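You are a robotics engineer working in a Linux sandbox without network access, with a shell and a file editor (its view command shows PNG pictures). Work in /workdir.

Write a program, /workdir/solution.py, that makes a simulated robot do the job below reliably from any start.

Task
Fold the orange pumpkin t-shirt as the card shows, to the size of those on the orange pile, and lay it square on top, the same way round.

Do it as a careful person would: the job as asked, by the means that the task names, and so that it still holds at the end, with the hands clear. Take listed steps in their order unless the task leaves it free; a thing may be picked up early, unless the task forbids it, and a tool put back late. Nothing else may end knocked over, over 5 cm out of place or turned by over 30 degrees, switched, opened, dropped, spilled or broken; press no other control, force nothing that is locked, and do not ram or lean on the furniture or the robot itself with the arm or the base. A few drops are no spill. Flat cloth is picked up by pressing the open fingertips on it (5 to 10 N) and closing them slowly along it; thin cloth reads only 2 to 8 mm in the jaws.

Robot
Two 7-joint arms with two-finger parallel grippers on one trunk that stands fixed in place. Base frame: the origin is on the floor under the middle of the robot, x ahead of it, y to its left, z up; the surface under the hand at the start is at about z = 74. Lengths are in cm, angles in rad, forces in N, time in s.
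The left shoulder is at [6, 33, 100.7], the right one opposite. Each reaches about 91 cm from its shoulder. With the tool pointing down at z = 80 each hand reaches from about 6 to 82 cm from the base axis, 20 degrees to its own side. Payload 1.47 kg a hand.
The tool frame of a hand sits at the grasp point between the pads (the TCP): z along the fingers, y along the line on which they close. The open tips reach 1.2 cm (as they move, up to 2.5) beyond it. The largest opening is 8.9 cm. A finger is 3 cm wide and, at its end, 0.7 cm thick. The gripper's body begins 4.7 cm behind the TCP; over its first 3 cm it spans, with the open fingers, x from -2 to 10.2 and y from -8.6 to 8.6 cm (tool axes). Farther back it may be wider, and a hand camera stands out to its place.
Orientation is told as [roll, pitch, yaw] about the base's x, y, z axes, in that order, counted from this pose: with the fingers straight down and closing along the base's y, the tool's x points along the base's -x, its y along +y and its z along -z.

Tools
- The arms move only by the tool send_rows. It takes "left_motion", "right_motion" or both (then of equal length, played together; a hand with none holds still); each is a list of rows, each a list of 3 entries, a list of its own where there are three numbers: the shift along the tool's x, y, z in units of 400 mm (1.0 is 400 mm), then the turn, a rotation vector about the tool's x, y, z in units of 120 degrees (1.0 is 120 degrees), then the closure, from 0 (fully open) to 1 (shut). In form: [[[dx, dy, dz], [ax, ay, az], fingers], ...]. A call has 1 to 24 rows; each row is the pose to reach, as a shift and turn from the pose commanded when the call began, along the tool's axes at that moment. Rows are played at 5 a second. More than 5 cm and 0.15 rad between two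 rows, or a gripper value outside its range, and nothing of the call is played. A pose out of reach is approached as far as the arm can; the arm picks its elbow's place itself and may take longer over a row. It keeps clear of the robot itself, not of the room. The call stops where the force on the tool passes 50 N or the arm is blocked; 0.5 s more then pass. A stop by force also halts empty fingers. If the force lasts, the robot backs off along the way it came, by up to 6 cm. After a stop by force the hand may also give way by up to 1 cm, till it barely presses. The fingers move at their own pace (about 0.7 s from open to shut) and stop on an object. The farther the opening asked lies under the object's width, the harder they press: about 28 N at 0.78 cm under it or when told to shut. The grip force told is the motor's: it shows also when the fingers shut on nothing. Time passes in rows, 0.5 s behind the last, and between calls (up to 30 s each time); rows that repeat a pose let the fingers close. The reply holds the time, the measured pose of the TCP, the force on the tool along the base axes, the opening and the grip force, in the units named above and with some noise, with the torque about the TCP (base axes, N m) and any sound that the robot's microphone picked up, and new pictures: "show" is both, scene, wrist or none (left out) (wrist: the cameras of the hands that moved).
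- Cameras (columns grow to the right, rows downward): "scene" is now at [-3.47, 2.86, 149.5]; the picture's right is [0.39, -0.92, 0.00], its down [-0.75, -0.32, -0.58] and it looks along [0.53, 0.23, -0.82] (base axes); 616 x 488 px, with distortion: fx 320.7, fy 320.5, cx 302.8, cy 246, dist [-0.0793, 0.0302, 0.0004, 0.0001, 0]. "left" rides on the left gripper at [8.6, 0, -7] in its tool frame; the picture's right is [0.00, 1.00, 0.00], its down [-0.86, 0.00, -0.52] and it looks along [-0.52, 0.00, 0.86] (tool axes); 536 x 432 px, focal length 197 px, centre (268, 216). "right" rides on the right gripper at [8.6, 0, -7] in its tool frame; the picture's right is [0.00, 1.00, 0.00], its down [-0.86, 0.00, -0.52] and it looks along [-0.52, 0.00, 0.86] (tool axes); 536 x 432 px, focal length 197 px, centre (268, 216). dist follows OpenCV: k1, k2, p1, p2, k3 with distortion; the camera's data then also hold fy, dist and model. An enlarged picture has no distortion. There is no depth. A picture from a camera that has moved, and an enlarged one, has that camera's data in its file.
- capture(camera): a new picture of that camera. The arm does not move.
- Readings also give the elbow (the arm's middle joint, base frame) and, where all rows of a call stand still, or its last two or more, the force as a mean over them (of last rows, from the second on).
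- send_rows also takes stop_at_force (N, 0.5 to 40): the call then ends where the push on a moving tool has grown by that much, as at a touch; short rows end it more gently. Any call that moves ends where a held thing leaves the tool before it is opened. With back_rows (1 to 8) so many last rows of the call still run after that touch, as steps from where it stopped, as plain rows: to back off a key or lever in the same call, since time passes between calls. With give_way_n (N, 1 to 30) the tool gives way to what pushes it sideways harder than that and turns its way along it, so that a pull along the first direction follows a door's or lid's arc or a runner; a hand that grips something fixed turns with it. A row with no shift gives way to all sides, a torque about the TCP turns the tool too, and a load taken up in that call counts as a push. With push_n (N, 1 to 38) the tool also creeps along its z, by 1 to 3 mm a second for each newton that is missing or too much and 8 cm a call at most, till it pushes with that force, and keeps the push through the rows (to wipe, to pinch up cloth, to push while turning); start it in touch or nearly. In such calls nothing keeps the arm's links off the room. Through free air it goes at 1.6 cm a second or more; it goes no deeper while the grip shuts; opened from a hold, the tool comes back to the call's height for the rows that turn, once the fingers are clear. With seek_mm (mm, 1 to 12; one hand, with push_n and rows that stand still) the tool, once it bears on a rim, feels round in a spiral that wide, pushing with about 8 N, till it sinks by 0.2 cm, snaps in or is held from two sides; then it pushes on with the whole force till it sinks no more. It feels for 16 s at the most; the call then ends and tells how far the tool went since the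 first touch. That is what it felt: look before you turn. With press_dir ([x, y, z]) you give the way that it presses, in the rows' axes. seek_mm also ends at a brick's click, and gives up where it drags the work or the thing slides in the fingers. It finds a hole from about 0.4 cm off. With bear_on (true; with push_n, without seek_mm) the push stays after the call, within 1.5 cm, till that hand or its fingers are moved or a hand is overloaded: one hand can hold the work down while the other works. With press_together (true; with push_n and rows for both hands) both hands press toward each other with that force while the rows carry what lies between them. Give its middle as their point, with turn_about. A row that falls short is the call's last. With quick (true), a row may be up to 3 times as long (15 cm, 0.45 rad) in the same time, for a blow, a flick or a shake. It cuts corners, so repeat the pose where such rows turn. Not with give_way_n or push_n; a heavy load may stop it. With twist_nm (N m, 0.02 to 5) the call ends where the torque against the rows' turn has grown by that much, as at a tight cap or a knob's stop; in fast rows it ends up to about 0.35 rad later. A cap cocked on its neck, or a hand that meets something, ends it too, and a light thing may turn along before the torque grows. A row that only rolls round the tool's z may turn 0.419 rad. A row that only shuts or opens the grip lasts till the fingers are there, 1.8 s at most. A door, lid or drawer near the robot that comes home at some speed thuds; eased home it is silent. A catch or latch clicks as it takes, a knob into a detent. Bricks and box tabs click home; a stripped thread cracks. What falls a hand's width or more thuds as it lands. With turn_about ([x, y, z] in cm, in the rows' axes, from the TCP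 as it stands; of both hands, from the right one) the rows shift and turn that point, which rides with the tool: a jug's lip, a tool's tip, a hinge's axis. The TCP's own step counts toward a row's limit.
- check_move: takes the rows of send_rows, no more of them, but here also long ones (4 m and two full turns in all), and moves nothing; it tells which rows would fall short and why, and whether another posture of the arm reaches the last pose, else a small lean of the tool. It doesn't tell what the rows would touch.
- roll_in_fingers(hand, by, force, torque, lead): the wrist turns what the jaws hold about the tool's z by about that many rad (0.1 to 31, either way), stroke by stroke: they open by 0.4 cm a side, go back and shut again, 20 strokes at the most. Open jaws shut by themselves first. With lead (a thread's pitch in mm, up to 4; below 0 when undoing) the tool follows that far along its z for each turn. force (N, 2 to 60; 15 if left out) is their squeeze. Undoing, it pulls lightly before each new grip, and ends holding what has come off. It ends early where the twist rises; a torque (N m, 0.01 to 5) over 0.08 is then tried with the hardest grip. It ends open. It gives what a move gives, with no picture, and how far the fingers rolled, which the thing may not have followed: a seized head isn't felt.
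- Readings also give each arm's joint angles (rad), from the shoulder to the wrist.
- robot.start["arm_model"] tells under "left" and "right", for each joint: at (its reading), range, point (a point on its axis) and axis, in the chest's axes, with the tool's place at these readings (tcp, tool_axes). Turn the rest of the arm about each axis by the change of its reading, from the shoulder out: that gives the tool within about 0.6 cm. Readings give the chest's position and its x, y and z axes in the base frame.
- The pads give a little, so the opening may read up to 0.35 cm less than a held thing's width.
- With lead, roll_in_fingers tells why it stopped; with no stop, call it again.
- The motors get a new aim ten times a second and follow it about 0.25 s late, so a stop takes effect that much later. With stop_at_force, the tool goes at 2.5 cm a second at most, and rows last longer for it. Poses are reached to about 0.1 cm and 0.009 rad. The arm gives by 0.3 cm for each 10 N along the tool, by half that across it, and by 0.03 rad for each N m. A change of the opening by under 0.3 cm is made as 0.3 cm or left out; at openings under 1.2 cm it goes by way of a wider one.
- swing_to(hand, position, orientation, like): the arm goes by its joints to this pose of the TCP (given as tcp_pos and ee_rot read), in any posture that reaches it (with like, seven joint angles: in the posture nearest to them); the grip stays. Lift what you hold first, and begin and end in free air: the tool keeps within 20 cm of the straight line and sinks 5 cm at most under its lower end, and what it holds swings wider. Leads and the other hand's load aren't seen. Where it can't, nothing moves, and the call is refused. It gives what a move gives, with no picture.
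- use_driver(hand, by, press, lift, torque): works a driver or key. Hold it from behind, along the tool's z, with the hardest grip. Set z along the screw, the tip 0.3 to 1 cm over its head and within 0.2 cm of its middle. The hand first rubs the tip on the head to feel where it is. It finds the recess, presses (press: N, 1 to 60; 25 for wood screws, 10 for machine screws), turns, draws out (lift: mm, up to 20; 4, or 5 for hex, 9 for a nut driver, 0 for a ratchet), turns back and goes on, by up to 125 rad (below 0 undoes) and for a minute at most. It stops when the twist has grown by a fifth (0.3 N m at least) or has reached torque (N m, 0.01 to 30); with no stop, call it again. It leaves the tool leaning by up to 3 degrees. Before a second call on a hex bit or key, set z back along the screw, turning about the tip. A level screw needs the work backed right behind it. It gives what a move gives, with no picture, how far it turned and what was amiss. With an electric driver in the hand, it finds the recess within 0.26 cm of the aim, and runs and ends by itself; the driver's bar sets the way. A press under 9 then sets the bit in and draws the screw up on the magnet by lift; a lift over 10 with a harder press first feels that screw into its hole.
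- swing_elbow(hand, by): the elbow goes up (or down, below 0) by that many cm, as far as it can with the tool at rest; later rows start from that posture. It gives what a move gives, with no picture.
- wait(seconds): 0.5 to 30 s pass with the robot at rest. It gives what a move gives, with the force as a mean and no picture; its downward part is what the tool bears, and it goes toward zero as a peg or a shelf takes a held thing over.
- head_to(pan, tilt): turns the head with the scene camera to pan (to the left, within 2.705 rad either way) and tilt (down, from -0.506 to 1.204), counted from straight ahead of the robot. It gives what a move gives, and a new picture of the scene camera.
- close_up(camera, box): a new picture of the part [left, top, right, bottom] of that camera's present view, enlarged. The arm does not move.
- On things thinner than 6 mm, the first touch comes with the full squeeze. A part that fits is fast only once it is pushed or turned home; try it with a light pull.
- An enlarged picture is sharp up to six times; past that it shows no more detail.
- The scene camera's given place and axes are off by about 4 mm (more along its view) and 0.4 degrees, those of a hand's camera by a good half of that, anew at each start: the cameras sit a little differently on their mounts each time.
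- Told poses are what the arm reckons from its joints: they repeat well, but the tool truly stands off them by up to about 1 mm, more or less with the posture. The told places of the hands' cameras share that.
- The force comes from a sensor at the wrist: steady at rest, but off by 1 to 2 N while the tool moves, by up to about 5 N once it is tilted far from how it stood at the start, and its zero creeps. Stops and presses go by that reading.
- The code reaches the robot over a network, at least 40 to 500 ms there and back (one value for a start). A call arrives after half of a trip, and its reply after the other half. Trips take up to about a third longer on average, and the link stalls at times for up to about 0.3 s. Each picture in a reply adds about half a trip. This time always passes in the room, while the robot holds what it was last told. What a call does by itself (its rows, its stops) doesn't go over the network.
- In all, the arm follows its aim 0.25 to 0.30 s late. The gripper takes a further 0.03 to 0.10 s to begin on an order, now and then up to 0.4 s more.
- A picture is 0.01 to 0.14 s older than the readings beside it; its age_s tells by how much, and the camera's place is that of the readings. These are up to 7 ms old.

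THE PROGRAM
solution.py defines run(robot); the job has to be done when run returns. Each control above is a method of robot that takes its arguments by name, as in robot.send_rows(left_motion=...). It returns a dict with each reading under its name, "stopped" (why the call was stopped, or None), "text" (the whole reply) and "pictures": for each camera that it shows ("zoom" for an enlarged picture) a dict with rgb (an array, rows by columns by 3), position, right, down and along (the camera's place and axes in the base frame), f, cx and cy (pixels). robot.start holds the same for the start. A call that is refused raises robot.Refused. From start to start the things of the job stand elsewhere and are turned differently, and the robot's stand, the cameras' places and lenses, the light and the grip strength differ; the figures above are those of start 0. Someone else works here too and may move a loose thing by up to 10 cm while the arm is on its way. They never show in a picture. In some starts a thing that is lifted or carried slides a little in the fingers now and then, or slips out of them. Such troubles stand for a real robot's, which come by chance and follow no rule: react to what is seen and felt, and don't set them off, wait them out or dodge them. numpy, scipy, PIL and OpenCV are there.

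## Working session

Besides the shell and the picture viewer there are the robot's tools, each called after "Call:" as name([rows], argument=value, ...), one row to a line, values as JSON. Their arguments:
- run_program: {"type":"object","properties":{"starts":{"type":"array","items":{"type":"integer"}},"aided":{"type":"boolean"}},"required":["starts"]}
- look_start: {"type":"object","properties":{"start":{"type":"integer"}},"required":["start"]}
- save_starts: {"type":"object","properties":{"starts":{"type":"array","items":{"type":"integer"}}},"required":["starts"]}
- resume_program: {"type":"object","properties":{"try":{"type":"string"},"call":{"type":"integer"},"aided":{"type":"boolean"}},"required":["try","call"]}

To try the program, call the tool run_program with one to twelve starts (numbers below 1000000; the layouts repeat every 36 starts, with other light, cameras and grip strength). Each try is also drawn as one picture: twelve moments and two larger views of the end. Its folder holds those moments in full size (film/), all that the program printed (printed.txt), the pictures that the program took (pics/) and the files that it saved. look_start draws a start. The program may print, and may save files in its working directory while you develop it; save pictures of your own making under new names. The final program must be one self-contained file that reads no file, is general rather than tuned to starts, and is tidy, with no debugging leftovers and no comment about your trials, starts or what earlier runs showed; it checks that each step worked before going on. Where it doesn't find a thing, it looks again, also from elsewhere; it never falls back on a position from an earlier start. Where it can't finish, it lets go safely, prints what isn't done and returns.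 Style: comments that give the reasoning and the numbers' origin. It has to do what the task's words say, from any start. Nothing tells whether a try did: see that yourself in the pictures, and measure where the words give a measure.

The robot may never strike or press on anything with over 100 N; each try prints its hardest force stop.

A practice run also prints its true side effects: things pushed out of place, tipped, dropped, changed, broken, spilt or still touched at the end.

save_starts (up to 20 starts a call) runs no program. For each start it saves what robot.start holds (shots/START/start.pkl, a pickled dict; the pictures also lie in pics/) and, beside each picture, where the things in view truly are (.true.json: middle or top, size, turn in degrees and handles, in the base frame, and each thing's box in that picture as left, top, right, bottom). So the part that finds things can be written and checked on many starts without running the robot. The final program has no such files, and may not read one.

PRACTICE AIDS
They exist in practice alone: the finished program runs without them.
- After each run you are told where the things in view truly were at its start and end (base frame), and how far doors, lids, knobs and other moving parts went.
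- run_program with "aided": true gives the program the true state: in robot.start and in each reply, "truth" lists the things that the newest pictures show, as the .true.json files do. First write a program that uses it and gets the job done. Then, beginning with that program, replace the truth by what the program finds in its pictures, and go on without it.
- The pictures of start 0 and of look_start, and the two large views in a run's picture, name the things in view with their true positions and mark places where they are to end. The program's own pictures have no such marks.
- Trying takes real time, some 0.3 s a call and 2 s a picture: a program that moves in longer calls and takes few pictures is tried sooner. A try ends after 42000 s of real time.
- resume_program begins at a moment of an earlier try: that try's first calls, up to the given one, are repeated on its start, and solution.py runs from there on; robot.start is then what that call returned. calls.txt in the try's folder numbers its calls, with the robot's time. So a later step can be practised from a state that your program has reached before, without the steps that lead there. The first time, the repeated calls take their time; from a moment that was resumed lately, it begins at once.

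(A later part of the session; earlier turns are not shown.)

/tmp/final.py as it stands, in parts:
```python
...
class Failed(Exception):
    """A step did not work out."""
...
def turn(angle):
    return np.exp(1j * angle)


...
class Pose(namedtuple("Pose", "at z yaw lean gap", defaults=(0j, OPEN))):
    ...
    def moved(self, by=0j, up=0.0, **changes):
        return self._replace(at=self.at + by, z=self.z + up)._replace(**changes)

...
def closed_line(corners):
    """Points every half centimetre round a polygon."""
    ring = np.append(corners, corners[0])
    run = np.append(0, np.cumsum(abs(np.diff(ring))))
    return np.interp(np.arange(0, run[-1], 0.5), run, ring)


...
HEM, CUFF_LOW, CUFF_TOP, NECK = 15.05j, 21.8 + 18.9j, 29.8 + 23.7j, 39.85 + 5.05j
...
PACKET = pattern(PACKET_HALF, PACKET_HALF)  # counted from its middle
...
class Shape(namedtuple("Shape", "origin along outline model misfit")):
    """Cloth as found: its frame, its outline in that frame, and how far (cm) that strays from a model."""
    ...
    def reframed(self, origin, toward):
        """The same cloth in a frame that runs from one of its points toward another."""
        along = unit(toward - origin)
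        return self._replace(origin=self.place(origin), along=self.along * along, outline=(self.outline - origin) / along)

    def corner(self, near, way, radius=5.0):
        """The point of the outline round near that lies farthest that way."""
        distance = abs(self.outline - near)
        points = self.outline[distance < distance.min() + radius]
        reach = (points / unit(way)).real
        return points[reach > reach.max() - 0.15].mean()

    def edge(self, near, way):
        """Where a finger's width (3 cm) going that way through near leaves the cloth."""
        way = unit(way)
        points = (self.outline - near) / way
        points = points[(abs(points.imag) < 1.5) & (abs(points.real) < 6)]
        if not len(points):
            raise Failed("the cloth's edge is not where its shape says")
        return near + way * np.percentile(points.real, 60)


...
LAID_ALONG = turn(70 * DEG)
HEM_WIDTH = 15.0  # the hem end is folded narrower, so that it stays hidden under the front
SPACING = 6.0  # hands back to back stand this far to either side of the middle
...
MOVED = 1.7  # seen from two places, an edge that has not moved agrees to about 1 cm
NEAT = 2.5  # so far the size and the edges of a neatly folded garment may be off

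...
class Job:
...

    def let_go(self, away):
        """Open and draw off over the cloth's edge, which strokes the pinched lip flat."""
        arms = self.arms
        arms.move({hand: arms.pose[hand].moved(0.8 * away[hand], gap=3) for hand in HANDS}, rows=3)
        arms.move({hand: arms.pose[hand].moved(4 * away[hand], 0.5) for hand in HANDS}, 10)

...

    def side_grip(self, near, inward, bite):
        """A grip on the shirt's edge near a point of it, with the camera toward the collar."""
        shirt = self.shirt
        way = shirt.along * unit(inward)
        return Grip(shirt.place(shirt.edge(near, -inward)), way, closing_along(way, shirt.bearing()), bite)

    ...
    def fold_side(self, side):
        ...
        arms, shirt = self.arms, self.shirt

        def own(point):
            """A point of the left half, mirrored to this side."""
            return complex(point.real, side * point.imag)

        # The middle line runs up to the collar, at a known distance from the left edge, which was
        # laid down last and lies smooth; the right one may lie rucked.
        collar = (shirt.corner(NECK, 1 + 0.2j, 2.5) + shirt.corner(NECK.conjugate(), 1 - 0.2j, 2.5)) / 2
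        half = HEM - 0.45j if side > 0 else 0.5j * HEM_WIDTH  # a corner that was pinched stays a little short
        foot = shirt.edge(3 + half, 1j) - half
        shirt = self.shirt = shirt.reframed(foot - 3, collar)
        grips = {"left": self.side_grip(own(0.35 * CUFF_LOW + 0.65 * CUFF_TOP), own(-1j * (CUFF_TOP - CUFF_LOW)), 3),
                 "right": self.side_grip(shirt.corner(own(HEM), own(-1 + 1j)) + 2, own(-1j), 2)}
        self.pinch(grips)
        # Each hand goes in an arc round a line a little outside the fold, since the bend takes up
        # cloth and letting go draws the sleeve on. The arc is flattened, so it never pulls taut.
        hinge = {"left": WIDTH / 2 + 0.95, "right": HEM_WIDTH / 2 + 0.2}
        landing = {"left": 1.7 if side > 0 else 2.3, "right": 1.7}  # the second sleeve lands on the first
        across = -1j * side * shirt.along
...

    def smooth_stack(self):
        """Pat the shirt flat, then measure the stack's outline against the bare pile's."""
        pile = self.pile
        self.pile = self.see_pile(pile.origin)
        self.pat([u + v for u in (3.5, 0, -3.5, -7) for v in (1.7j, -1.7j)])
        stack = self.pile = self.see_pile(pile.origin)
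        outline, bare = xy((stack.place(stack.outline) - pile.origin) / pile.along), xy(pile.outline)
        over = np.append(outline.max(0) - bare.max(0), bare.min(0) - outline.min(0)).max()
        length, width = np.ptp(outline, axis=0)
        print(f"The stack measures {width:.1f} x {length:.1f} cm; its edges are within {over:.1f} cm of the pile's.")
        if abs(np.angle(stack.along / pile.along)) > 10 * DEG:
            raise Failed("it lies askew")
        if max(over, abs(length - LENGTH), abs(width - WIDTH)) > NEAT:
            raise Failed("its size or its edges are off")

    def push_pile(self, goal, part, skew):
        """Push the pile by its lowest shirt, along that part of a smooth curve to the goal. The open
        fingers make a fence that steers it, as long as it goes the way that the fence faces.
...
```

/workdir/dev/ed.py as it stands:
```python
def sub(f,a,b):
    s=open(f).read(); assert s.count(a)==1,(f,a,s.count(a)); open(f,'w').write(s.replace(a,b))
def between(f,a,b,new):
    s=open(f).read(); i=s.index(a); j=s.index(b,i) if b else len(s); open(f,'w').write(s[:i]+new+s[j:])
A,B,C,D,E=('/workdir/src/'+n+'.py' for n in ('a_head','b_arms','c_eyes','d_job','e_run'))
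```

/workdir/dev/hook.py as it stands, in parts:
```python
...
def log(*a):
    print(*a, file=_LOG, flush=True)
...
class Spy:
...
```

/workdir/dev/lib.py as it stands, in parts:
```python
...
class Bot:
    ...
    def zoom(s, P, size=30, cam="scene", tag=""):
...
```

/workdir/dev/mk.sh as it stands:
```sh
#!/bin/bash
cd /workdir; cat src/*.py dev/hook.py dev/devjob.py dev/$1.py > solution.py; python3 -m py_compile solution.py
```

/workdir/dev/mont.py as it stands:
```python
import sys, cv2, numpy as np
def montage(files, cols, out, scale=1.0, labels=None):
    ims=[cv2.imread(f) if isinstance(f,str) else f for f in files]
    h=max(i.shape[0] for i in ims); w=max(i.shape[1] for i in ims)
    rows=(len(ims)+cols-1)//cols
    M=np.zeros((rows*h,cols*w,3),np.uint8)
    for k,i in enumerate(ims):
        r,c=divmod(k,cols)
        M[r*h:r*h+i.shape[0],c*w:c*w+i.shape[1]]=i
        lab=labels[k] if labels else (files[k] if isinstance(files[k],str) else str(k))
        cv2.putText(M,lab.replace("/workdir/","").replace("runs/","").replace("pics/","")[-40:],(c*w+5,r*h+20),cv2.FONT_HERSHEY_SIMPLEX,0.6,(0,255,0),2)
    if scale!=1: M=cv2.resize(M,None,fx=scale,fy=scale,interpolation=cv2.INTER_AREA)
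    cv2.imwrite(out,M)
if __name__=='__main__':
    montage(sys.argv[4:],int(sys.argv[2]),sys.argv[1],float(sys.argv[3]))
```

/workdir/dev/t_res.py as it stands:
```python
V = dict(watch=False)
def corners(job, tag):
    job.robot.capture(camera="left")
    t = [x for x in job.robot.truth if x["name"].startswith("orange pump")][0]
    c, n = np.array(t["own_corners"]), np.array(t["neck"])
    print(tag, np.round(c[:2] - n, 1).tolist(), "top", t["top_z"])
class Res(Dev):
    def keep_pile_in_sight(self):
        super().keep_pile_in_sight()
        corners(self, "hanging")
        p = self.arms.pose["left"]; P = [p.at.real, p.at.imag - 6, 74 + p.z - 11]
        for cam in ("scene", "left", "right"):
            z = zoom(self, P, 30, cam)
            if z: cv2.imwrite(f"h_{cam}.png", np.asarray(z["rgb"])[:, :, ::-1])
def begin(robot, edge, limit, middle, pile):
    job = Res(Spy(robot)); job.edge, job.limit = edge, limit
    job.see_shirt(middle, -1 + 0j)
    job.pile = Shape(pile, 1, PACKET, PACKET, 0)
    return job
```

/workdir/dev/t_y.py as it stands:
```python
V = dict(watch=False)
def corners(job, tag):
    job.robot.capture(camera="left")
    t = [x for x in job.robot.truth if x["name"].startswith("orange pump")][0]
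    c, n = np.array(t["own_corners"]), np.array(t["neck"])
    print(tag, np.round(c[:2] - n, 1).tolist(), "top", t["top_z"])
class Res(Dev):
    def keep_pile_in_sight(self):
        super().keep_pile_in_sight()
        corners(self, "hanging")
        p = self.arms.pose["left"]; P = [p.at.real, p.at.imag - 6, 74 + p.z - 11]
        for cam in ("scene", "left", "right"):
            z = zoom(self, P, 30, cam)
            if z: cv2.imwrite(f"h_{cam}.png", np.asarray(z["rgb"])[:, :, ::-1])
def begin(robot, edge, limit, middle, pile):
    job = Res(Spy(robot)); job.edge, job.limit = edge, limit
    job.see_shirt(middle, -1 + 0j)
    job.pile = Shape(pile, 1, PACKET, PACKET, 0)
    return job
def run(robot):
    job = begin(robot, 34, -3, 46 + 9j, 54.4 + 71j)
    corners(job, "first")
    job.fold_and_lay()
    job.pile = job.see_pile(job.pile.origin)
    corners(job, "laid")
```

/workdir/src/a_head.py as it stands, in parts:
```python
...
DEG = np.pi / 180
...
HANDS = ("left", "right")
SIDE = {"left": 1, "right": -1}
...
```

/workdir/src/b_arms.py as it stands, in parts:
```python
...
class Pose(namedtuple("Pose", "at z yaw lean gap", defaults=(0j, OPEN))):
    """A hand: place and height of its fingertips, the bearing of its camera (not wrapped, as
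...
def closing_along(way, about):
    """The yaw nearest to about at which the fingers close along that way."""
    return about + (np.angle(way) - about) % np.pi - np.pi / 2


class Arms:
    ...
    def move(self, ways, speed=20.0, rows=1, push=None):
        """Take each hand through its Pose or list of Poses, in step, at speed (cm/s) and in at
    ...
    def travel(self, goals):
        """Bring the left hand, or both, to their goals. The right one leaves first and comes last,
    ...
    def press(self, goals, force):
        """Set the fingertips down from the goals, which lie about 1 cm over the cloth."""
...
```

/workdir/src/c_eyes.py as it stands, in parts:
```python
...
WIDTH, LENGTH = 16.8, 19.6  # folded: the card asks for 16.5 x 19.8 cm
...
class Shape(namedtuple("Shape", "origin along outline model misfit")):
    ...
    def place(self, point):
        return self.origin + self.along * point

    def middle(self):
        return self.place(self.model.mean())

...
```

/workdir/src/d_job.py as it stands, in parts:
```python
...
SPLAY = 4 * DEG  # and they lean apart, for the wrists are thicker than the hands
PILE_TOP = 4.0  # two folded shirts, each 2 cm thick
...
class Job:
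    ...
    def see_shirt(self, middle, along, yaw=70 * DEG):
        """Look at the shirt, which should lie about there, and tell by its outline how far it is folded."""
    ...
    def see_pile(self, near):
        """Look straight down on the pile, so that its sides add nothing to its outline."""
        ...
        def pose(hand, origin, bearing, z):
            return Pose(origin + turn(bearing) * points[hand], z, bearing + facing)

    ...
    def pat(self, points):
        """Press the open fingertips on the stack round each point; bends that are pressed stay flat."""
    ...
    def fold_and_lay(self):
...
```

View /tmp/a.png

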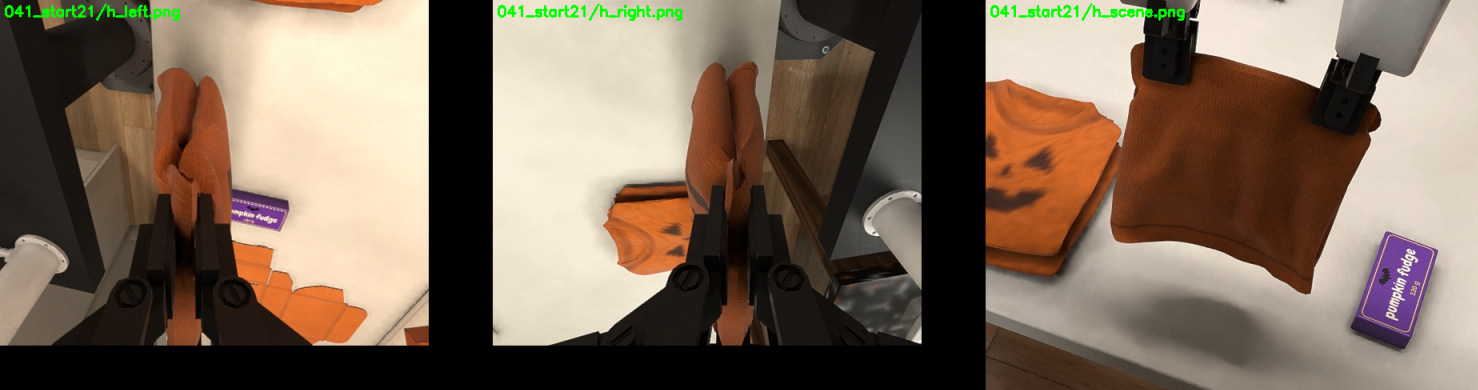

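```bash
cd /workdir && cat > dev/t_x.py <<'E'
def crease(job, us, v, gap, force):
    arms, shirt = job.arms, job.shirt
    def both(u, z):
        return {h: Pose(shirt.place(u - 1j * v * s), z, np.angle(-shirt.along) + s * 90 * DEG, shirt.along * 1j * s * SPLAY, gap) for h, s in SIDE.items()}
    arms.press(both(us[0], 2.5), force)
    low = {h: arms.pose[h].z for h in HANDS}; print("low", low)
    st = [both(us[0], 3.5)]
    for u in us[1:]:
        d = {h: p._replace(z=low[h]) for h, p in both(u, 0).items()}
        st += [both(u, 3.5), d, d, both(u, 3.5)]
    arms.move({h: [s[h] for s in st] for h in HANDS}, 10, rows=2)
def run(robot):
    job = begin(robot, 34, -3, 46 + 9j, 54.4 + 71j)
    corners(job, "first")
    crease(job, [6.5, 4.5], 7.0, 3.3, 12)
    job.see_shirt(job.shirt.middle(), job.shirt.along)
    corners(job, "creased")
    job.fold_and_lay()
    job.pile = job.see_pile(job.pile.origin)
    corners(job, "laid")
E
cat dev/t_res.py dev/t_x.py > dev/t_y.py; dev/mk.sh t_y
```

```text
(no output)
```

Call:
resume_program(try="040_start21", call=111, aided=true)

```text
start 21: the program ran to its end; ended at 343 s after 60 calls; force stops 0; side effects: costume pile was pushed out of place; picture: runs/042_start21/film.png
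truly, at the start (base frame, cm): orange pumpkin t-shirt middle [57.3, 31.7, 74.2], its own corners (two of the hem, then the upper outer ends) [[36.8, 46.8, 74.2], [36.8, 16.6, 74.2], [67.4, 8.7, 74.3], [67.4, 54.7, 74.3]], the middle of its top edge [75.3, 31.7, 74.2], 100% lying open; fudge bar middle [49.5, -7.5, 75.1], turned -4.0 degrees; orange treat box left inner wall middle [50.0, -19.2, 74.1], turned to 0.0 degrees (shut 90.0, open 0.0); folded pumpkin t-shirt middle [54.4, 71.1, 77.0], turned -85.0 degrees; folded pumpkin t-shirt middle [53.9, 70.4, 75.0], turned -88.0 degrees; orange treat box left wall top middle [50.0, -21.9, 74.1], turned to 0.0 degrees (shut 90.0, open 0.0); orange treat box left outer wall middle [50.0, -24.7, 74.1], turned to -0.0 degrees (shut 90.0, open 0.0); orange treat box left front ear middle [42.4, -25.3, 74.1], turned to -0.0 degrees (shut 90.0, open 0.0)
truly, at the end (base frame, cm): orange pumpkin t-shirt middle [47.9, 29.3, 79.2], its own corners (two of the hem, then the upper outer ends) [[57.1, 35.9, 79.0], [56.7, 26.4, 78.8], [52.6, 33.3, 80.0], [47.3, 24.9, 79.1]], the middle of its top edge [58.5, 29.6, 78.2], 28% lying open; orange treat box left front ear middle [42.4, -25.3, 74.1], turned to -0.0 degrees (shut 90.0, open 0.0); orange treat box front wall middle [42.3, -36.0, 74.1], turned to 0.0 degrees (shut 90.0, open 0.0); orange treat box left outer wall middle [50.0, -24.7, 74.1], turned to -0.0 degrees (shut 90.0, open 0.0); orange treat box left wall top middle [50.0, -21.9, 74.1], turned to 0.0 degrees (shut 90.0, open 0.0); orange treat box left inner wall middle [50.0, -19.2, 74.1], turned to 0.0 degrees (shut 90.0, open 0.0); orange treat box middle [50.0, -36.0, 74.1], turned -90.0 degrees; folded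 pumpkin t-shirt middle [48.9, 29.4, 77.0], turned -89.0 degrees; orange treat box right front ear middle [42.4, -46.8, 74.1], turned to -0.0 degrees (shut 90.0, open 0.0); orange treat box left back ear middle [57.6, -25.3, 74.1], turned to 0.0 degrees (shut 90.0, open 0.0); folded pumpkin t-shirt middle [48.4, 28.8, 75.0], turned -91.0 degrees; fudge bar middle [49.5, -7.5, 75.1], turned -4.0 degrees; orange treat box back wall middle [57.7, -36.0, 74.1], turned to -0.0 degrees (shut 90.0, open 0.0); orange treat box right outer wall middle [50.0, -47.3, 74.1], turned to -0.0 degrees (shut 90.0, open 0.0); orange treat box right wall top middle [50.0, -50.1, 74.1], turned to 0.0 degrees (shut 90.0, open 0.0); orange treat box right inner wall middle [50.0, -52.8, 74.1], turned to 0.0 degrees (shut 90.0, open 0.0)
truly, parts that move: orange treat box left inner wall turns from 90 (shut) to 0 (open) degrees: 0 at the start, 0 to 0 on the way, 0 at the end; orange treat box left wall top turns from 90 (shut) to 0 (open) degrees: 0 at the start, 0 to 0 on the way, 0 at the end; orange treat box left outer wall turns from 90 (shut) to 0 (open) degrees: -0 at the start, -0 to -0 on the way, -0 at the end; orange treat box left front ear turns from 90 (shut) to 0 (open) degrees: -0 at the start, -0 to -0 on the way, -0 at the end; orange treat box front wall turns from 90 (shut) to 0 (open) degrees: 0 at the start, 0 to 0 on the way, 0 at the end; orange treat box right front ear turns from 90 (shut) to 0 (open) degrees: -0 at the start, -0 to -0 on the way, -0 at the end; orange treat box left back ear turns from 90 (shut) to 0 (open) degrees: 0 at the start, 0 to 0 on the way, 0 at the end; orange treat box back wall turns from 90 (shut) to 0 (open) degrees: -0 at the start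, -0 to -0 on the way, -0 at the end
first [[-0.6, 2.5, 0.2], [-0.1, -2.6, 0.2]] top 77.9
low {'left': np.float64(0.28157204931596214), 'right': np.float64(0.24744405448725848)}
creased [[-0.6, 2.6, 0.2], [-0.1, -2.6, 0.2]] top 77.6
hanging [[-2.1, 5.2, 0.9], [-2.3, -2.4, 1.5]] top 101.0
laid [[-1.4, 6.3, 0.8], [-1.8, -3.2, 0.6]] top 81.7
```

```bash
cd /workdir && cat > dev/t_x.py <<'E'
def tuck(job, side):
    arms, stack = job.arms, job.pile
    rim = stack.outline[(side * stack.outline.imag > WIDTH / 3) & (abs(stack.outline.real) < LENGTH / 2 - 1.5)]
    out = side * rim.imag
    edge = np.median(out)
    print("side", side, "edge", edge, "max", out.max())
    if out.max() - edge < 0.8: return
    u = rim.real[out > (edge + out.max()) / 2].mean()
    yaw = closing_along(1j * stack.along, 45 * DEG)
    def at(v, z): return Pose(stack.place(u + 1j * side * v), PILE_TOP + z, yaw, 0j, 0.0)
    arms.travel({"left": at(out.max() + 2.5, 4)})
    arms.move({"left": at(out.max() + 2.5, 0.2)}, 8)
    arms.move({"left": at(edge + 0.2, 0.2)}, 4)
    m = stack.place(u + 1j * side * edge)
    cv2.imwrite("h_1.png", np.asarray(zoom(job, [m.real, m.imag, 79], 25, "scene")["rgb"])[:, :, ::-1])
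    corners(job, "pushed")
    arms.move({"left": [at(edge + 2.5, 0.4), at(edge + 2.5, 4)]}, 8)
def run(robot):
    job = Res(Spy(robot)); job.edge, job.limit = 34.5, -5; job.laid = True
    job.pile = job.see_pile(49 + 29j)
    corners(job, "first")
    for side in (1, -1): tuck(job, side)
    job.pile = job.see_pile(job.pile.origin)
    corners(job, "tucked")
    job.pat([u + v for u in (3.5, 0, -3.5, -7) for v in (1.7j, -1.7j)])
    job.pile = job.see_pile(job.pile.origin)
    corners(job, "patted")
E
cat dev/t_res.py dev/t_x.py > dev/t_y.py; dev/mk.sh t_y
```

```text
(no output)
```

Call:
resume_program(try="040_start21", call=144, aided=true)

```text
start 21: the program ran to its end; ended at 345 s after 27 calls; force stops 0; side effects: costume pile was pushed out of place; picture: runs/043_start21/film.png
truly, at the start (base frame, cm): orange pumpkin t-shirt middle [57.3, 31.7, 74.2], its own corners (two of the hem, then the upper outer ends) [[36.8, 46.8, 74.2], [36.8, 16.6, 74.2], [67.4, 8.7, 74.3], [67.4, 54.7, 74.3]], the middle of its top edge [75.3, 31.7, 74.2], 100% lying open; fudge bar middle [49.5, -7.5, 75.1], turned -4.0 degrees; orange treat box left inner wall middle [50.0, -19.2, 74.1], turned to 0.0 degrees (shut 90.0, open 0.0); folded pumpkin t-shirt middle [54.4, 71.1, 77.0], turned -85.0 degrees; folded pumpkin t-shirt middle [53.9, 70.4, 75.0], turned -88.0 degrees; orange treat box left wall top middle [50.0, -21.9, 74.1], turned to 0.0 degrees (shut 90.0, open 0.0); orange treat box left outer wall middle [50.0, -24.7, 74.1], turned to -0.0 degrees (shut 90.0, open 0.0); orange treat box left front ear middle [42.4, -25.3, 74.1], turned to -0.0 degrees (shut 90.0, open 0.0)
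truly, at the end (base frame, cm): orange pumpkin t-shirt middle [48.2, 28.7, 79.0], its own corners (two of the hem, then the upper outer ends) [[57.4, 36.7, 78.4], [56.4, 25.3, 78.8], [52.8, 32.8, 79.1], [48.5, 24.4, 79.0]], the middle of its top edge [59.0, 28.0, 78.0], 31% lying open; orange treat box left front ear middle [42.4, -25.3, 74.1], turned to -0.0 degrees (shut 90.0, open 0.0); orange treat box front wall middle [42.3, -36.0, 74.1], turned to 0.0 degrees (shut 90.0, open 0.0); orange treat box left outer wall middle [50.0, -24.7, 74.1], turned to -0.0 degrees (shut 90.0, open 0.0); orange treat box left wall top middle [50.0, -21.9, 74.1], turned to 0.0 degrees (shut 90.0, open 0.0); orange treat box left inner wall middle [50.0, -19.2, 74.1], turned to 0.0 degrees (shut 90.0, open 0.0); orange treat box middle [50.0, -36.0, 74.1], turned -90.0 degrees; folded pumpkin t-shirt middle [48.8, 29.3, 77.0], turned -89.0 degrees; orange treat box right front ear middle [42.4, -46.8, 74.1], turned to -0.0 degrees (shut 90.0, open 0.0); orange treat box left back ear middle [57.6, -25.3, 74.1], turned to 0.0 degrees (shut 90.0, open 0.0); folded pumpkin t-shirt middle [48.3, 28.6, 75.0], turned -92.0 degrees; fudge bar middle [49.5, -7.5, 75.1], turned -4.0 degrees; orange treat box back wall middle [57.7, -36.0, 74.1], turned to -0.0 degrees (shut 90.0, open 0.0); orange treat box right outer wall middle [50.0, -47.3, 74.1], turned to -0.0 degrees (shut 90.0, open 0.0); orange treat box right wall top middle [50.0, -50.1, 74.1], turned to 0.0 degrees (shut 90.0, open 0.0); orange treat box right inner wall middle [50.0, -52.8, 74.1], turned to 0.0 degrees (shut 90.0, open 0.0)
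truly, parts that move: orange treat box left inner wall turns from 90 (shut) to 0 (open) degrees: 0 at the start, 0 to 0 on the way, 0 at the end; orange treat box left wall top turns from 90 (shut) to 0 (open) degrees: 0 at the start, 0 to 0 on the way, 0 at the end; orange treat box left outer wall turns from 90 (shut) to 0 (open) degrees: -0 at the start, -0 to -0 on the way, -0 at the end; orange treat box left front ear turns from 90 (shut) to 0 (open) degrees: -0 at the start, -0 to -0 on the way, -0 at the end; orange treat box front wall turns from 90 (shut) to 0 (open) degrees: 0 at the start, 0 to 0 on the way, 0 at the end; orange treat box right front ear turns from 90 (shut) to 0 (open) degrees: -0 at the start, -0 to -0 on the way, -0 at the end; orange treat box left back ear turns from 90 (shut) to 0 (open) degrees: 0 at the start, 0 to 0 on the way, 0 at the end; orange treat box back wall turns from 90 (shut) to 0 (open) degrees: -0 at the start, -0 to -0 on the way, -0 at the end
first [[-1.4, 8.5, 0.5], [-2.9, -2.5, 0.7]] top 81.5
side 1 edge 8.398662790665993 max 9.112620006122484
side -1 edge 8.486628803158816 max 8.951031089204404
tucked [[-1.4, 8.5, 0.5], [-2.9, -2.5, 0.7]] top 81.5
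patted [[-1.6, 8.7, 0.4], [-2.6, -2.7, 0.8]] top 80.8
```

```bash
cd /workdir && python3 dev/mont.py /tmp/a.png 3 1 runs/043_start21/k0*.png $(ls runs/041_start21/k0*.png | tail -1) $(ls runs/042_start21/k0*.png | tail -1); grep -A1 -E "send_rows tuck" runs/043_start21/log.txt | cut -c1-90
```

```text
(no output)
```

View /tmp/a.png

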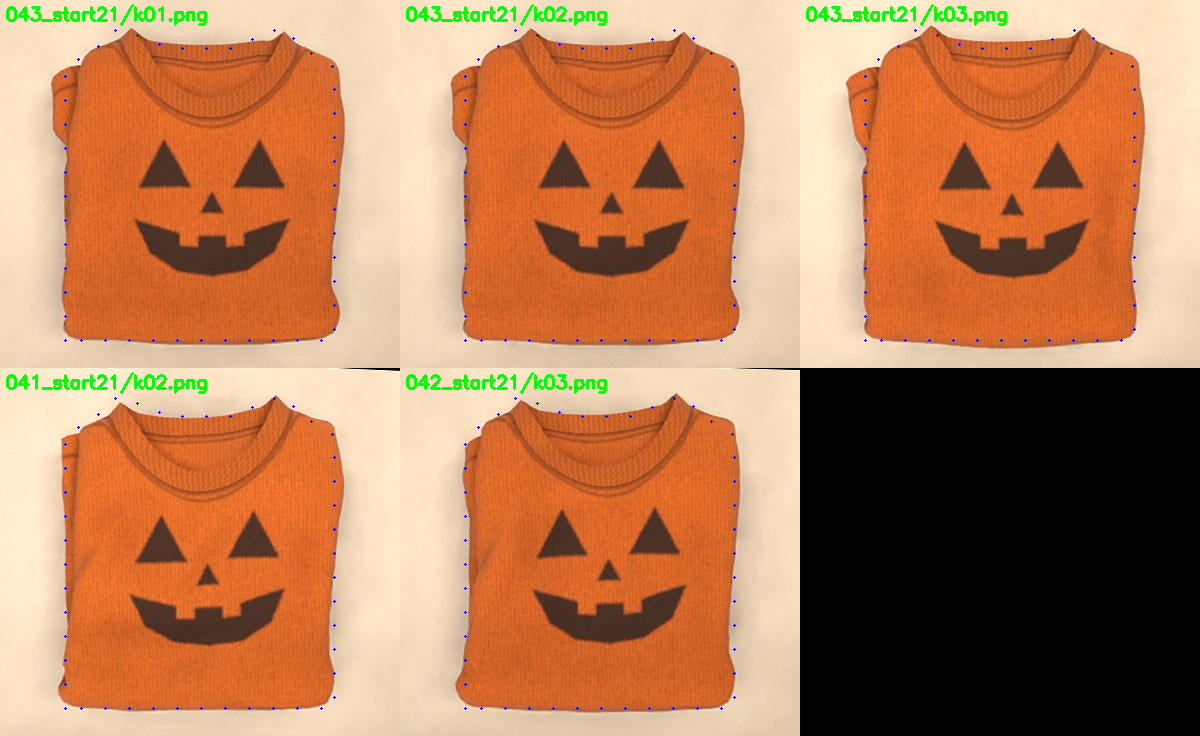

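```bash
cd /workdir && sed -i 's/edge < 0.8: return/edge < 0.6: return/; s/at(edge + 0.2, 0.2)/at(edge - 0.3, 0.2)/' dev/t_x.py && cat dev/t_res.py dev/t_x.py > dev/t_y.py; dev/mk.sh t_y
```

```text
(no output)
```

Call:
resume_program(try="040_start21", call=144, aided=true)

```text
start 21: the program ran to its end; ended at 357 s after 36 calls; force stops 0; side effects: costume pile was pushed out of place; picture: runs/044_start21/film.png
truly, at the start (base frame, cm): orange pumpkin t-shirt middle [57.3, 31.7, 74.2], its own corners (two of the hem, then the upper outer ends) [[36.8, 46.8, 74.2], [36.8, 16.6, 74.2], [67.4, 8.7, 74.3], [67.4, 54.7, 74.3]], the middle of its top edge [75.3, 31.7, 74.2], 100% lying open; fudge bar middle [49.5, -7.5, 75.1], turned -4.0 degrees; orange treat box left inner wall middle [50.0, -19.2, 74.1], turned to 0.0 degrees (shut 90.0, open 0.0); folded pumpkin t-shirt middle [54.4, 71.1, 77.0], turned -85.0 degrees; folded pumpkin t-shirt middle [53.9, 70.4, 75.0], turned -88.0 degrees; orange treat box left wall top middle [50.0, -21.9, 74.1], turned to 0.0 degrees (shut 90.0, open 0.0); orange treat box left outer wall middle [50.0, -24.7, 74.1], turned to -0.0 degrees (shut 90.0, open 0.0); orange treat box left front ear middle [42.4, -25.3, 74.1], turned to -0.0 degrees (shut 90.0, open 0.0)
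truly, at the end (base frame, cm): orange pumpkin t-shirt middle [48.2, 28.7, 79.0], its own corners (two of the hem, then the upper outer ends) [[57.5, 36.2, 78.7], [56.3, 25.3, 78.9], [52.8, 32.8, 79.1], [48.5, 24.4, 79.0]], the middle of its top edge [59.0, 27.8, 78.0], 30% lying open; orange treat box left front ear middle [42.4, -25.3, 74.1], turned to -0.0 degrees (shut 90.0, open 0.0); orange treat box front wall middle [42.3, -36.0, 74.1], turned to 0.0 degrees (shut 90.0, open 0.0); orange treat box left outer wall middle [50.0, -24.7, 74.1], turned to -0.0 degrees (shut 90.0, open 0.0); orange treat box left wall top middle [50.0, -21.9, 74.1], turned to 0.0 degrees (shut 90.0, open 0.0); orange treat box left inner wall middle [50.0, -19.2, 74.1], turned to 0.0 degrees (shut 90.0, open 0.0); orange treat box middle [50.0, -36.0, 74.1], turned -90.0 degrees; folded pumpkin t-shirt middle [48.8, 29.3, 77.0], turned -89.0 degrees; orange treat box right front ear middle [42.4, -46.8, 74.1], turned to -0.0 degrees (shut 90.0, open 0.0); orange treat box left back ear middle [57.6, -25.3, 74.1], turned to 0.0 degrees (shut 90.0, open 0.0); folded pumpkin t-shirt middle [48.3, 28.6, 75.0], turned -92.0 degrees; fudge bar middle [49.5, -7.5, 75.1], turned -4.0 degrees; orange treat box back wall middle [57.7, -36.0, 74.1], turned to -0.0 degrees (shut 90.0, open 0.0); orange treat box right outer wall middle [50.0, -47.3, 74.1], turned to -0.0 degrees (shut 90.0, open 0.0); orange treat box right wall top middle [50.0, -50.1, 74.1], turned to 0.0 degrees (shut 90.0, open 0.0); orange treat box right inner wall middle [50.0, -52.8, 74.1], turned to 0.0 degrees (shut 90.0, open 0.0)
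truly, parts that move: orange treat box left inner wall turns from 90 (shut) to 0 (open) degrees: 0 at the start, 0 to 0 on the way, 0 at the end; orange treat box left wall top turns from 90 (shut) to 0 (open) degrees: 0 at the start, 0 to 0 on the way, 0 at the end; orange treat box left outer wall turns from 90 (shut) to 0 (open) degrees: -0 at the start, -0 to -0 on the way, -0 at the end; orange treat box left front ear turns from 90 (shut) to 0 (open) degrees: -0 at the start, -0 to -0 on the way, -0 at the end; orange treat box front wall turns from 90 (shut) to 0 (open) degrees: 0 at the start, 0 to 0 on the way, 0 at the end; orange treat box right front ear turns from 90 (shut) to 0 (open) degrees: -0 at the start, -0 to -0 on the way, -0 at the end; orange treat box left back ear turns from 90 (shut) to 0 (open) degrees: 0 at the start, 0 to 0 on the way, 0 at the end; orange treat box back wall turns from 90 (shut) to 0 (open) degrees: -0 at the start, -0 to -0 on the way, -0 at the end
first [[-1.4, 8.5, 0.5], [-2.9, -2.5, 0.7]] top 81.5
side 1 edge 8.406070084366782 max 9.105916675422092
pushed [[-1.3, 7.4, 1.1], [-2.9, -2.5, 0.7]] top 81.7
side -1 edge 8.435905625725754 max 8.957193951759812
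tucked [[-1.2, 7.8, 1.0], [-2.9, -2.6, 0.7]] top 81.5
patted [[-1.5, 8.4, 0.7], [-2.7, -2.5, 0.9]] top 80.8
```

```bash
cd /workdir && python3 dev/mont.py /tmp/a.png 3 1 runs/044_start21/k0*.png; grep -A1 -E "send_rows tuck" runs/044_start21/log.txt | cut -c1-70
```

```text
7 send_rows tuck/fly t=312.3 w=5
     l [54.6, 40.6, 95.6] F[-0.2, 0.7, 0.5] g0.0 q[0.73, 0.14, -0.92, 
8 send_rows tuck t=313.8 w=6
     l [54.6, 40.5, 84.5] F[0.0, 0.2, 0.4] g0.0 q[0.65, 0.35, -0.84, 2
9 send_rows tuck t=315.2 w=7
     l [54.5, 40.6, 80.7] F[0.1, -0.1, 0.2] g0.0 q[0.59, 0.42, -0.77, 
10 send_rows tuck t=316.9 w=17
     l [54.5, 37.0, 80.7] F[0.1, 0.3, 0.3] g0.0 q[0.66, 0.4, -0.76, 2.
--
14 send_rows tuck t=319.8 w=37
     l [54.5, 39.8, 84.5] F[-0.2, -0.1, 0.1] g0.0 q[0.67, 0.34, -0.85,
```

View /tmp/a.png

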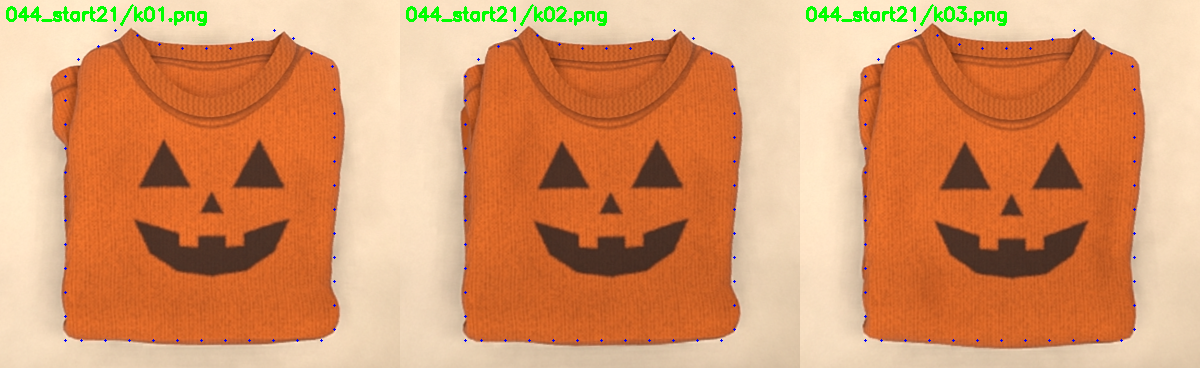

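```bash
cd /workdir && python3 - <<'E'
import sys; sys.path.insert(0,'dev')
from ed import *
sub(C,'''    def edge(self, near, way):''','''    def collar(self):
        """The middle between the collar's two tips."""
        tip = complex(self.model.real.max(), NECK.imag)
        return (self.corner(tip, 1 + 0.2j, 2.5) + self.corner(tip.conjugate(), 1 - 0.2j, 2.5)) / 2

    def edge(self, near, way):''')
sub(C,'''        return near + way * np.percentile(points.real, 60)
''','''        front = points.real[points.real > points.real.max() - 2]  # not the edge round the corner
        return near + way * np.percentile(front, 60)
''')
sub(D,'''        collar = (shirt.corner(NECK, 1 + 0.2j, 2.5) + shirt.corner(NECK.conjugate(), 1 - 0.2j, 2.5)) / 2
''','')
sub(D,"shirt.reframed(foot - 3, collar)","shirt.reframed(foot - 3, shirt.collar())")
sub(D,"HEM_WIDTH = 15.0  # the hem end is folded narrower, so that it stays hidden under the front",
"HEM_WIDTH = 14.2  # the hem end spreads while it hangs; folded narrower, it stays hidden under the front")
sub(D,"NEAT = 2.5  # so far the size and the edges of a neatly folded garment may be off",
"NEAT, STICKING_OUT = 2.5, 1.5  # a neat garment's size and edges may be so far off, and so much may stick out")
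sub(D,'''    def side_grip(self''','''    def tuck(self, point, by):
        """Push a point of the stack's side inward, with shut fingers that pass just over the pile."""
        arms, stack = self.arms, self.pile
        out = 1j * np.sign(point.imag) * stack.along
        touch = Pose(stack.place(point) + 0.7 * out, PILE_TOP + 0.2, closing_along(out, 45 * DEG), 0j, 0)
        beside, above = touch.moved(2 * out), touch.moved(2 * out, 4)
        arms.travel({"left": above})
        arms.move({"left": [beside, touch.moved(-(by + 1) * out), beside, above]}, 5)  # the cloth springs back by 1 cm

    def side_grip(self''')
between(D,'''    def smooth_stack''','''        outline, bare =''','''    def tab(self):
        """The stack's outermost point by the hem's corners, and how much too wide it is there."""
        stack = self.pile
        rim = stack.outline[stack.outline.real > LENGTH / 5]
        return rim[abs((rim - stack.collar()).imag).argmax()], np.ptp(rim.imag) - WIDTH

    def smooth_stack(self):
        """Pat the shirt flat and tuck its hem in, then measure the stack against the bare pile."""
        pile = self.pile
        self.pile = self.see_pile(pile.origin)
        self.pat([u + v for u in (3.5, 0, -3.5, -7) for v in (1.7j, -1.7j)])
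        self.pile = self.see_pile(pile.origin)
        for _ in range(2):
            point, excess = self.tab()
            if excess > 0.6:  # more than the front's own width varies by
                self.tuck(point, excess)
                self.pile = self.see_pile(pile.origin)
        stack = self.pile
''')
sub(D,'''            raise Failed("its size or its edges are off")
''','''            raise Failed("its size or its edges are off")
        if self.tab()[1] > STICKING_OUT:
            raise Failed("its hem sticks out")
''')
sub('dev/devjob.py','''    def let_go(self, away):''','''    def tab(self):
        r = super().tab(); log(f"NOTE tab {r[0]:.1f} {r[1]:.2f} collar {self.pile.collar():.1f}"); return r
    def let_go(self, away):''')
E
cat src/*.py > /tmp/final.py; python3 dev/fake.py /tmp/final.py 29 -10 42+76j | tail -3 | cut -c1-100; awk 'length>120{print FNR": "length}' /tmp/final.py
cat > dev/t_x.py <<'E'
def run(robot):
    job = Res(Spy(robot)); job.edge, job.limit = 34.5, -5; job.laid = True
    job.pile = Shape(49.1 + 29.3j, turn(DEG), closed_line(np.array([-9.5-8.4j, 8.8-8.4j, 8.8+8.5j, -9.5+8.5j])), PACKET, 0)
    job.smooth_stack()
    corners(job, "end")
E
cat dev/t_res.py dev/t_x.py > dev/t_y.py; dev/mk.sh t_y
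```

```text
The stack measures 16.0 x 18.4 cm; its edges are within -0.4 cm of the pile's.
{}
t 316 pile (42+76j) shirt None roll {'left': [-1.57, 2.88], 'right': [-2.55, 2.63]} {'flipl': 0, 'fl
```

Call:
resume_program(try="040_start21", call=144, aided=true)

```text
start 21: the program ran to its end; ended at 376 s after 46 calls; force stops 0; side effects: costume pile was pushed out of place; picture: runs/045_start21/film.png
truly, at the start (base frame, cm): orange pumpkin t-shirt middle [57.3, 31.7, 74.2], its own corners (two of the hem, then the upper outer ends) [[36.8, 46.8, 74.2], [36.8, 16.6, 74.2], [67.4, 8.7, 74.3], [67.4, 54.7, 74.3]], the middle of its top edge [75.3, 31.7, 74.2], 100% lying open; fudge bar middle [49.5, -7.5, 75.1], turned -4.0 degrees; orange treat box left inner wall middle [50.0, -19.2, 74.1], turned to 0.0 degrees (shut 90.0, open 0.0); folded pumpkin t-shirt middle [54.4, 71.1, 77.0], turned -85.0 degrees; folded pumpkin t-shirt middle [53.9, 70.4, 75.0], turned -88.0 degrees; orange treat box left wall top middle [50.0, -21.9, 74.1], turned to 0.0 degrees (shut 90.0, open 0.0); orange treat box left outer wall middle [50.0, -24.7, 74.1], turned to -0.0 degrees (shut 90.0, open 0.0); orange treat box left front ear middle [42.4, -25.3, 74.1], turned to -0.0 degrees (shut 90.0, open 0.0)
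truly, at the end (base frame, cm): orange pumpkin t-shirt middle [47.9, 28.2, 79.1], its own corners (two of the hem, then the upper outer ends) [[57.4, 35.0, 78.7], [56.0, 24.6, 78.8], [52.6, 32.1, 79.1], [48.1, 23.9, 79.0]], the middle of its top edge [58.7, 27.1, 78.0], 30% lying open; orange treat box left front ear middle [42.4, -25.3, 74.1], turned to -0.0 degrees (shut 90.0, open 0.0); orange treat box front wall middle [42.3, -36.0, 74.1], turned to 0.0 degrees (shut 90.0, open 0.0); folded pumpkin t-shirt middle [48.5, 28.8, 77.0], turned -91.0 degrees; orange treat box left outer wall middle [50.0, -24.7, 74.1], turned to -0.0 degrees (shut 90.0, open 0.0); orange treat box left wall top middle [50.0, -21.9, 74.1], turned to 0.0 degrees (shut 90.0, open 0.0); orange treat box left inner wall middle [50.0, -19.2, 74.1], turned to 0.0 degrees (shut 90.0, open 0.0); orange treat box middle [50.0, -36.0, 74.1], turned -90.0 degrees; folded pumpkin t-shirt middle [48.0, 28.1, 75.0], turned -94.0 degrees; orange treat box right front ear middle [42.4, -46.8, 74.1], turned to -0.0 degrees (shut 90.0, open 0.0); orange treat box left back ear middle [57.6, -25.3, 74.1], turned to 0.0 degrees (shut 90.0, open 0.0); fudge bar middle [49.5, -7.5, 75.1], turned -4.0 degrees; orange treat box back wall middle [57.7, -36.0, 74.1], turned to -0.0 degrees (shut 90.0, open 0.0); orange treat box right outer wall middle [50.0, -47.3, 74.1], turned to -0.0 degrees (shut 90.0, open 0.0); orange treat box right wall top middle [50.0, -50.1, 74.1], turned to 0.0 degrees (shut 90.0, open 0.0); orange treat box right inner wall middle [50.0, -52.8, 74.1], turned to 0.0 degrees (shut 90.0, open 0.0)
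truly, parts that move: orange treat box left inner wall turns from 90 (shut) to 0 (open) degrees: 0 at the start, 0 to 0 on the way, 0 at the end; orange treat box left wall top turns from 90 (shut) to 0 (open) degrees: 0 at the start, 0 to 0 on the way, 0 at the end; orange treat box left outer wall turns from 90 (shut) to 0 (open) degrees: -0 at the start, -0 to -0 on the way, -0 at the end; orange treat box left front ear turns from 90 (shut) to 0 (open) degrees: -0 at the start, -0 to -0 on the way, -0 at the end; orange treat box front wall turns from 90 (shut) to 0 (open) degrees: 0 at the start, 0 to 0 on the way, 0 at the end; orange treat box right front ear turns from 90 (shut) to 0 (open) degrees: -0 at the start, -0 to -0 on the way, -0 at the end; orange treat box left back ear turns from 90 (shut) to 0 (open) degrees: 0 at the start, 0 to 0 on the way, 0 at the end; orange treat box back wall turns from 90 (shut) to 0 (open) degrees: -0 at the start, -0 to -0 on the way, -0 at the end
The stack measures 18.0 x 20.4 cm; its edges are within 1.6 cm of the pile's.
end [[-1.3, 7.9, 0.7], [-2.7, -2.5, 0.8]] top 80.9
```

```bash
cd /workdir && python3 dev/mont.py /tmp/a.png 4 0.9 runs/045_start21/k0*.png; grep NOTE runs/045_start21/log.txt; dev/mk.sh t_all
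```

```text
NOTE tab 6.6+9.3j 1.44 collar 9.4-0.4j
NOTE tab 4.3+8.9j 0.85 collar 9.6-0.3j
NOTE tab 6.2+8.9j 0.79 collar 9.5-0.2j
```

View /tmp/a.png

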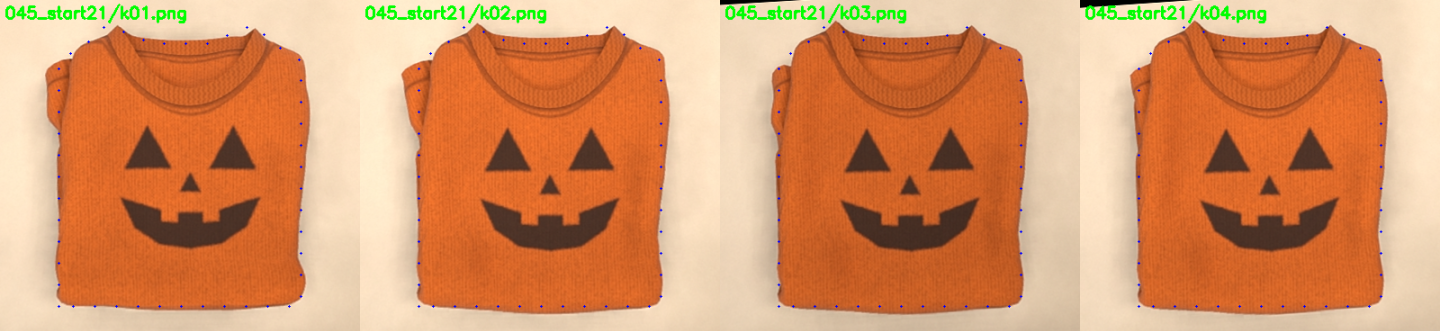

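```bash
cd /workdir && python3 - <<'E'
import sys; sys.path.insert(0,'dev')
from ed import *
between(D,'''        """Pat the shirt flat and tuck''','''        outline, bare =''','''        """Tuck the hem in and pat the shirt flat, then measure the stack against the bare pile."""
        pile = self.pile
        self.pile = self.see_pile(pile.origin)
        point, excess = self.tab()
        if excess > 0.6:  # more than the front's own width varies by
            self.tuck(point, excess + 0.7)  # the cloth springs back a little
        self.pat([u + v for u in (3.5, 0, -3.5, -7) for v in (1.7j, -1.7j)])
        stack = self.pile = self.see_pile(pile.origin)
''')
sub(D,"touch.moved(-(by + 1) * out), beside, above]}, 5)  # the cloth springs back by 1 cm","touch.moved(-by * out), beside, above]}, 5)")
sub(D,'''        touch = Pose(stack.place(point) + 0.7 * out, PILE_TOP + 0.2, closing_along(out, 45 * DEG), 0j, 0)
''','''        at = stack.place(point) + 0.7 * out  # a finger's thickness
        touch = Pose(at, PILE_TOP + 0.2, closing_along(out, 45 * DEG), 0j, 0)
''')
E
cat src/*.py > /tmp/final.py; python3 dev/fake.py /tmp/final.py 29 -10 42+76j | tail -3 | cut -c1-100; dev/mk.sh t_all
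```

```text
The stack measures 16.0 x 18.4 cm; its edges are within -0.4 cm of the pile's.
{}
t 316 pile (42+76j) shirt None roll {'left': [-1.57, 2.88], 'right': [-2.55, 2.63]} {'flipl': 0, 'fl
```

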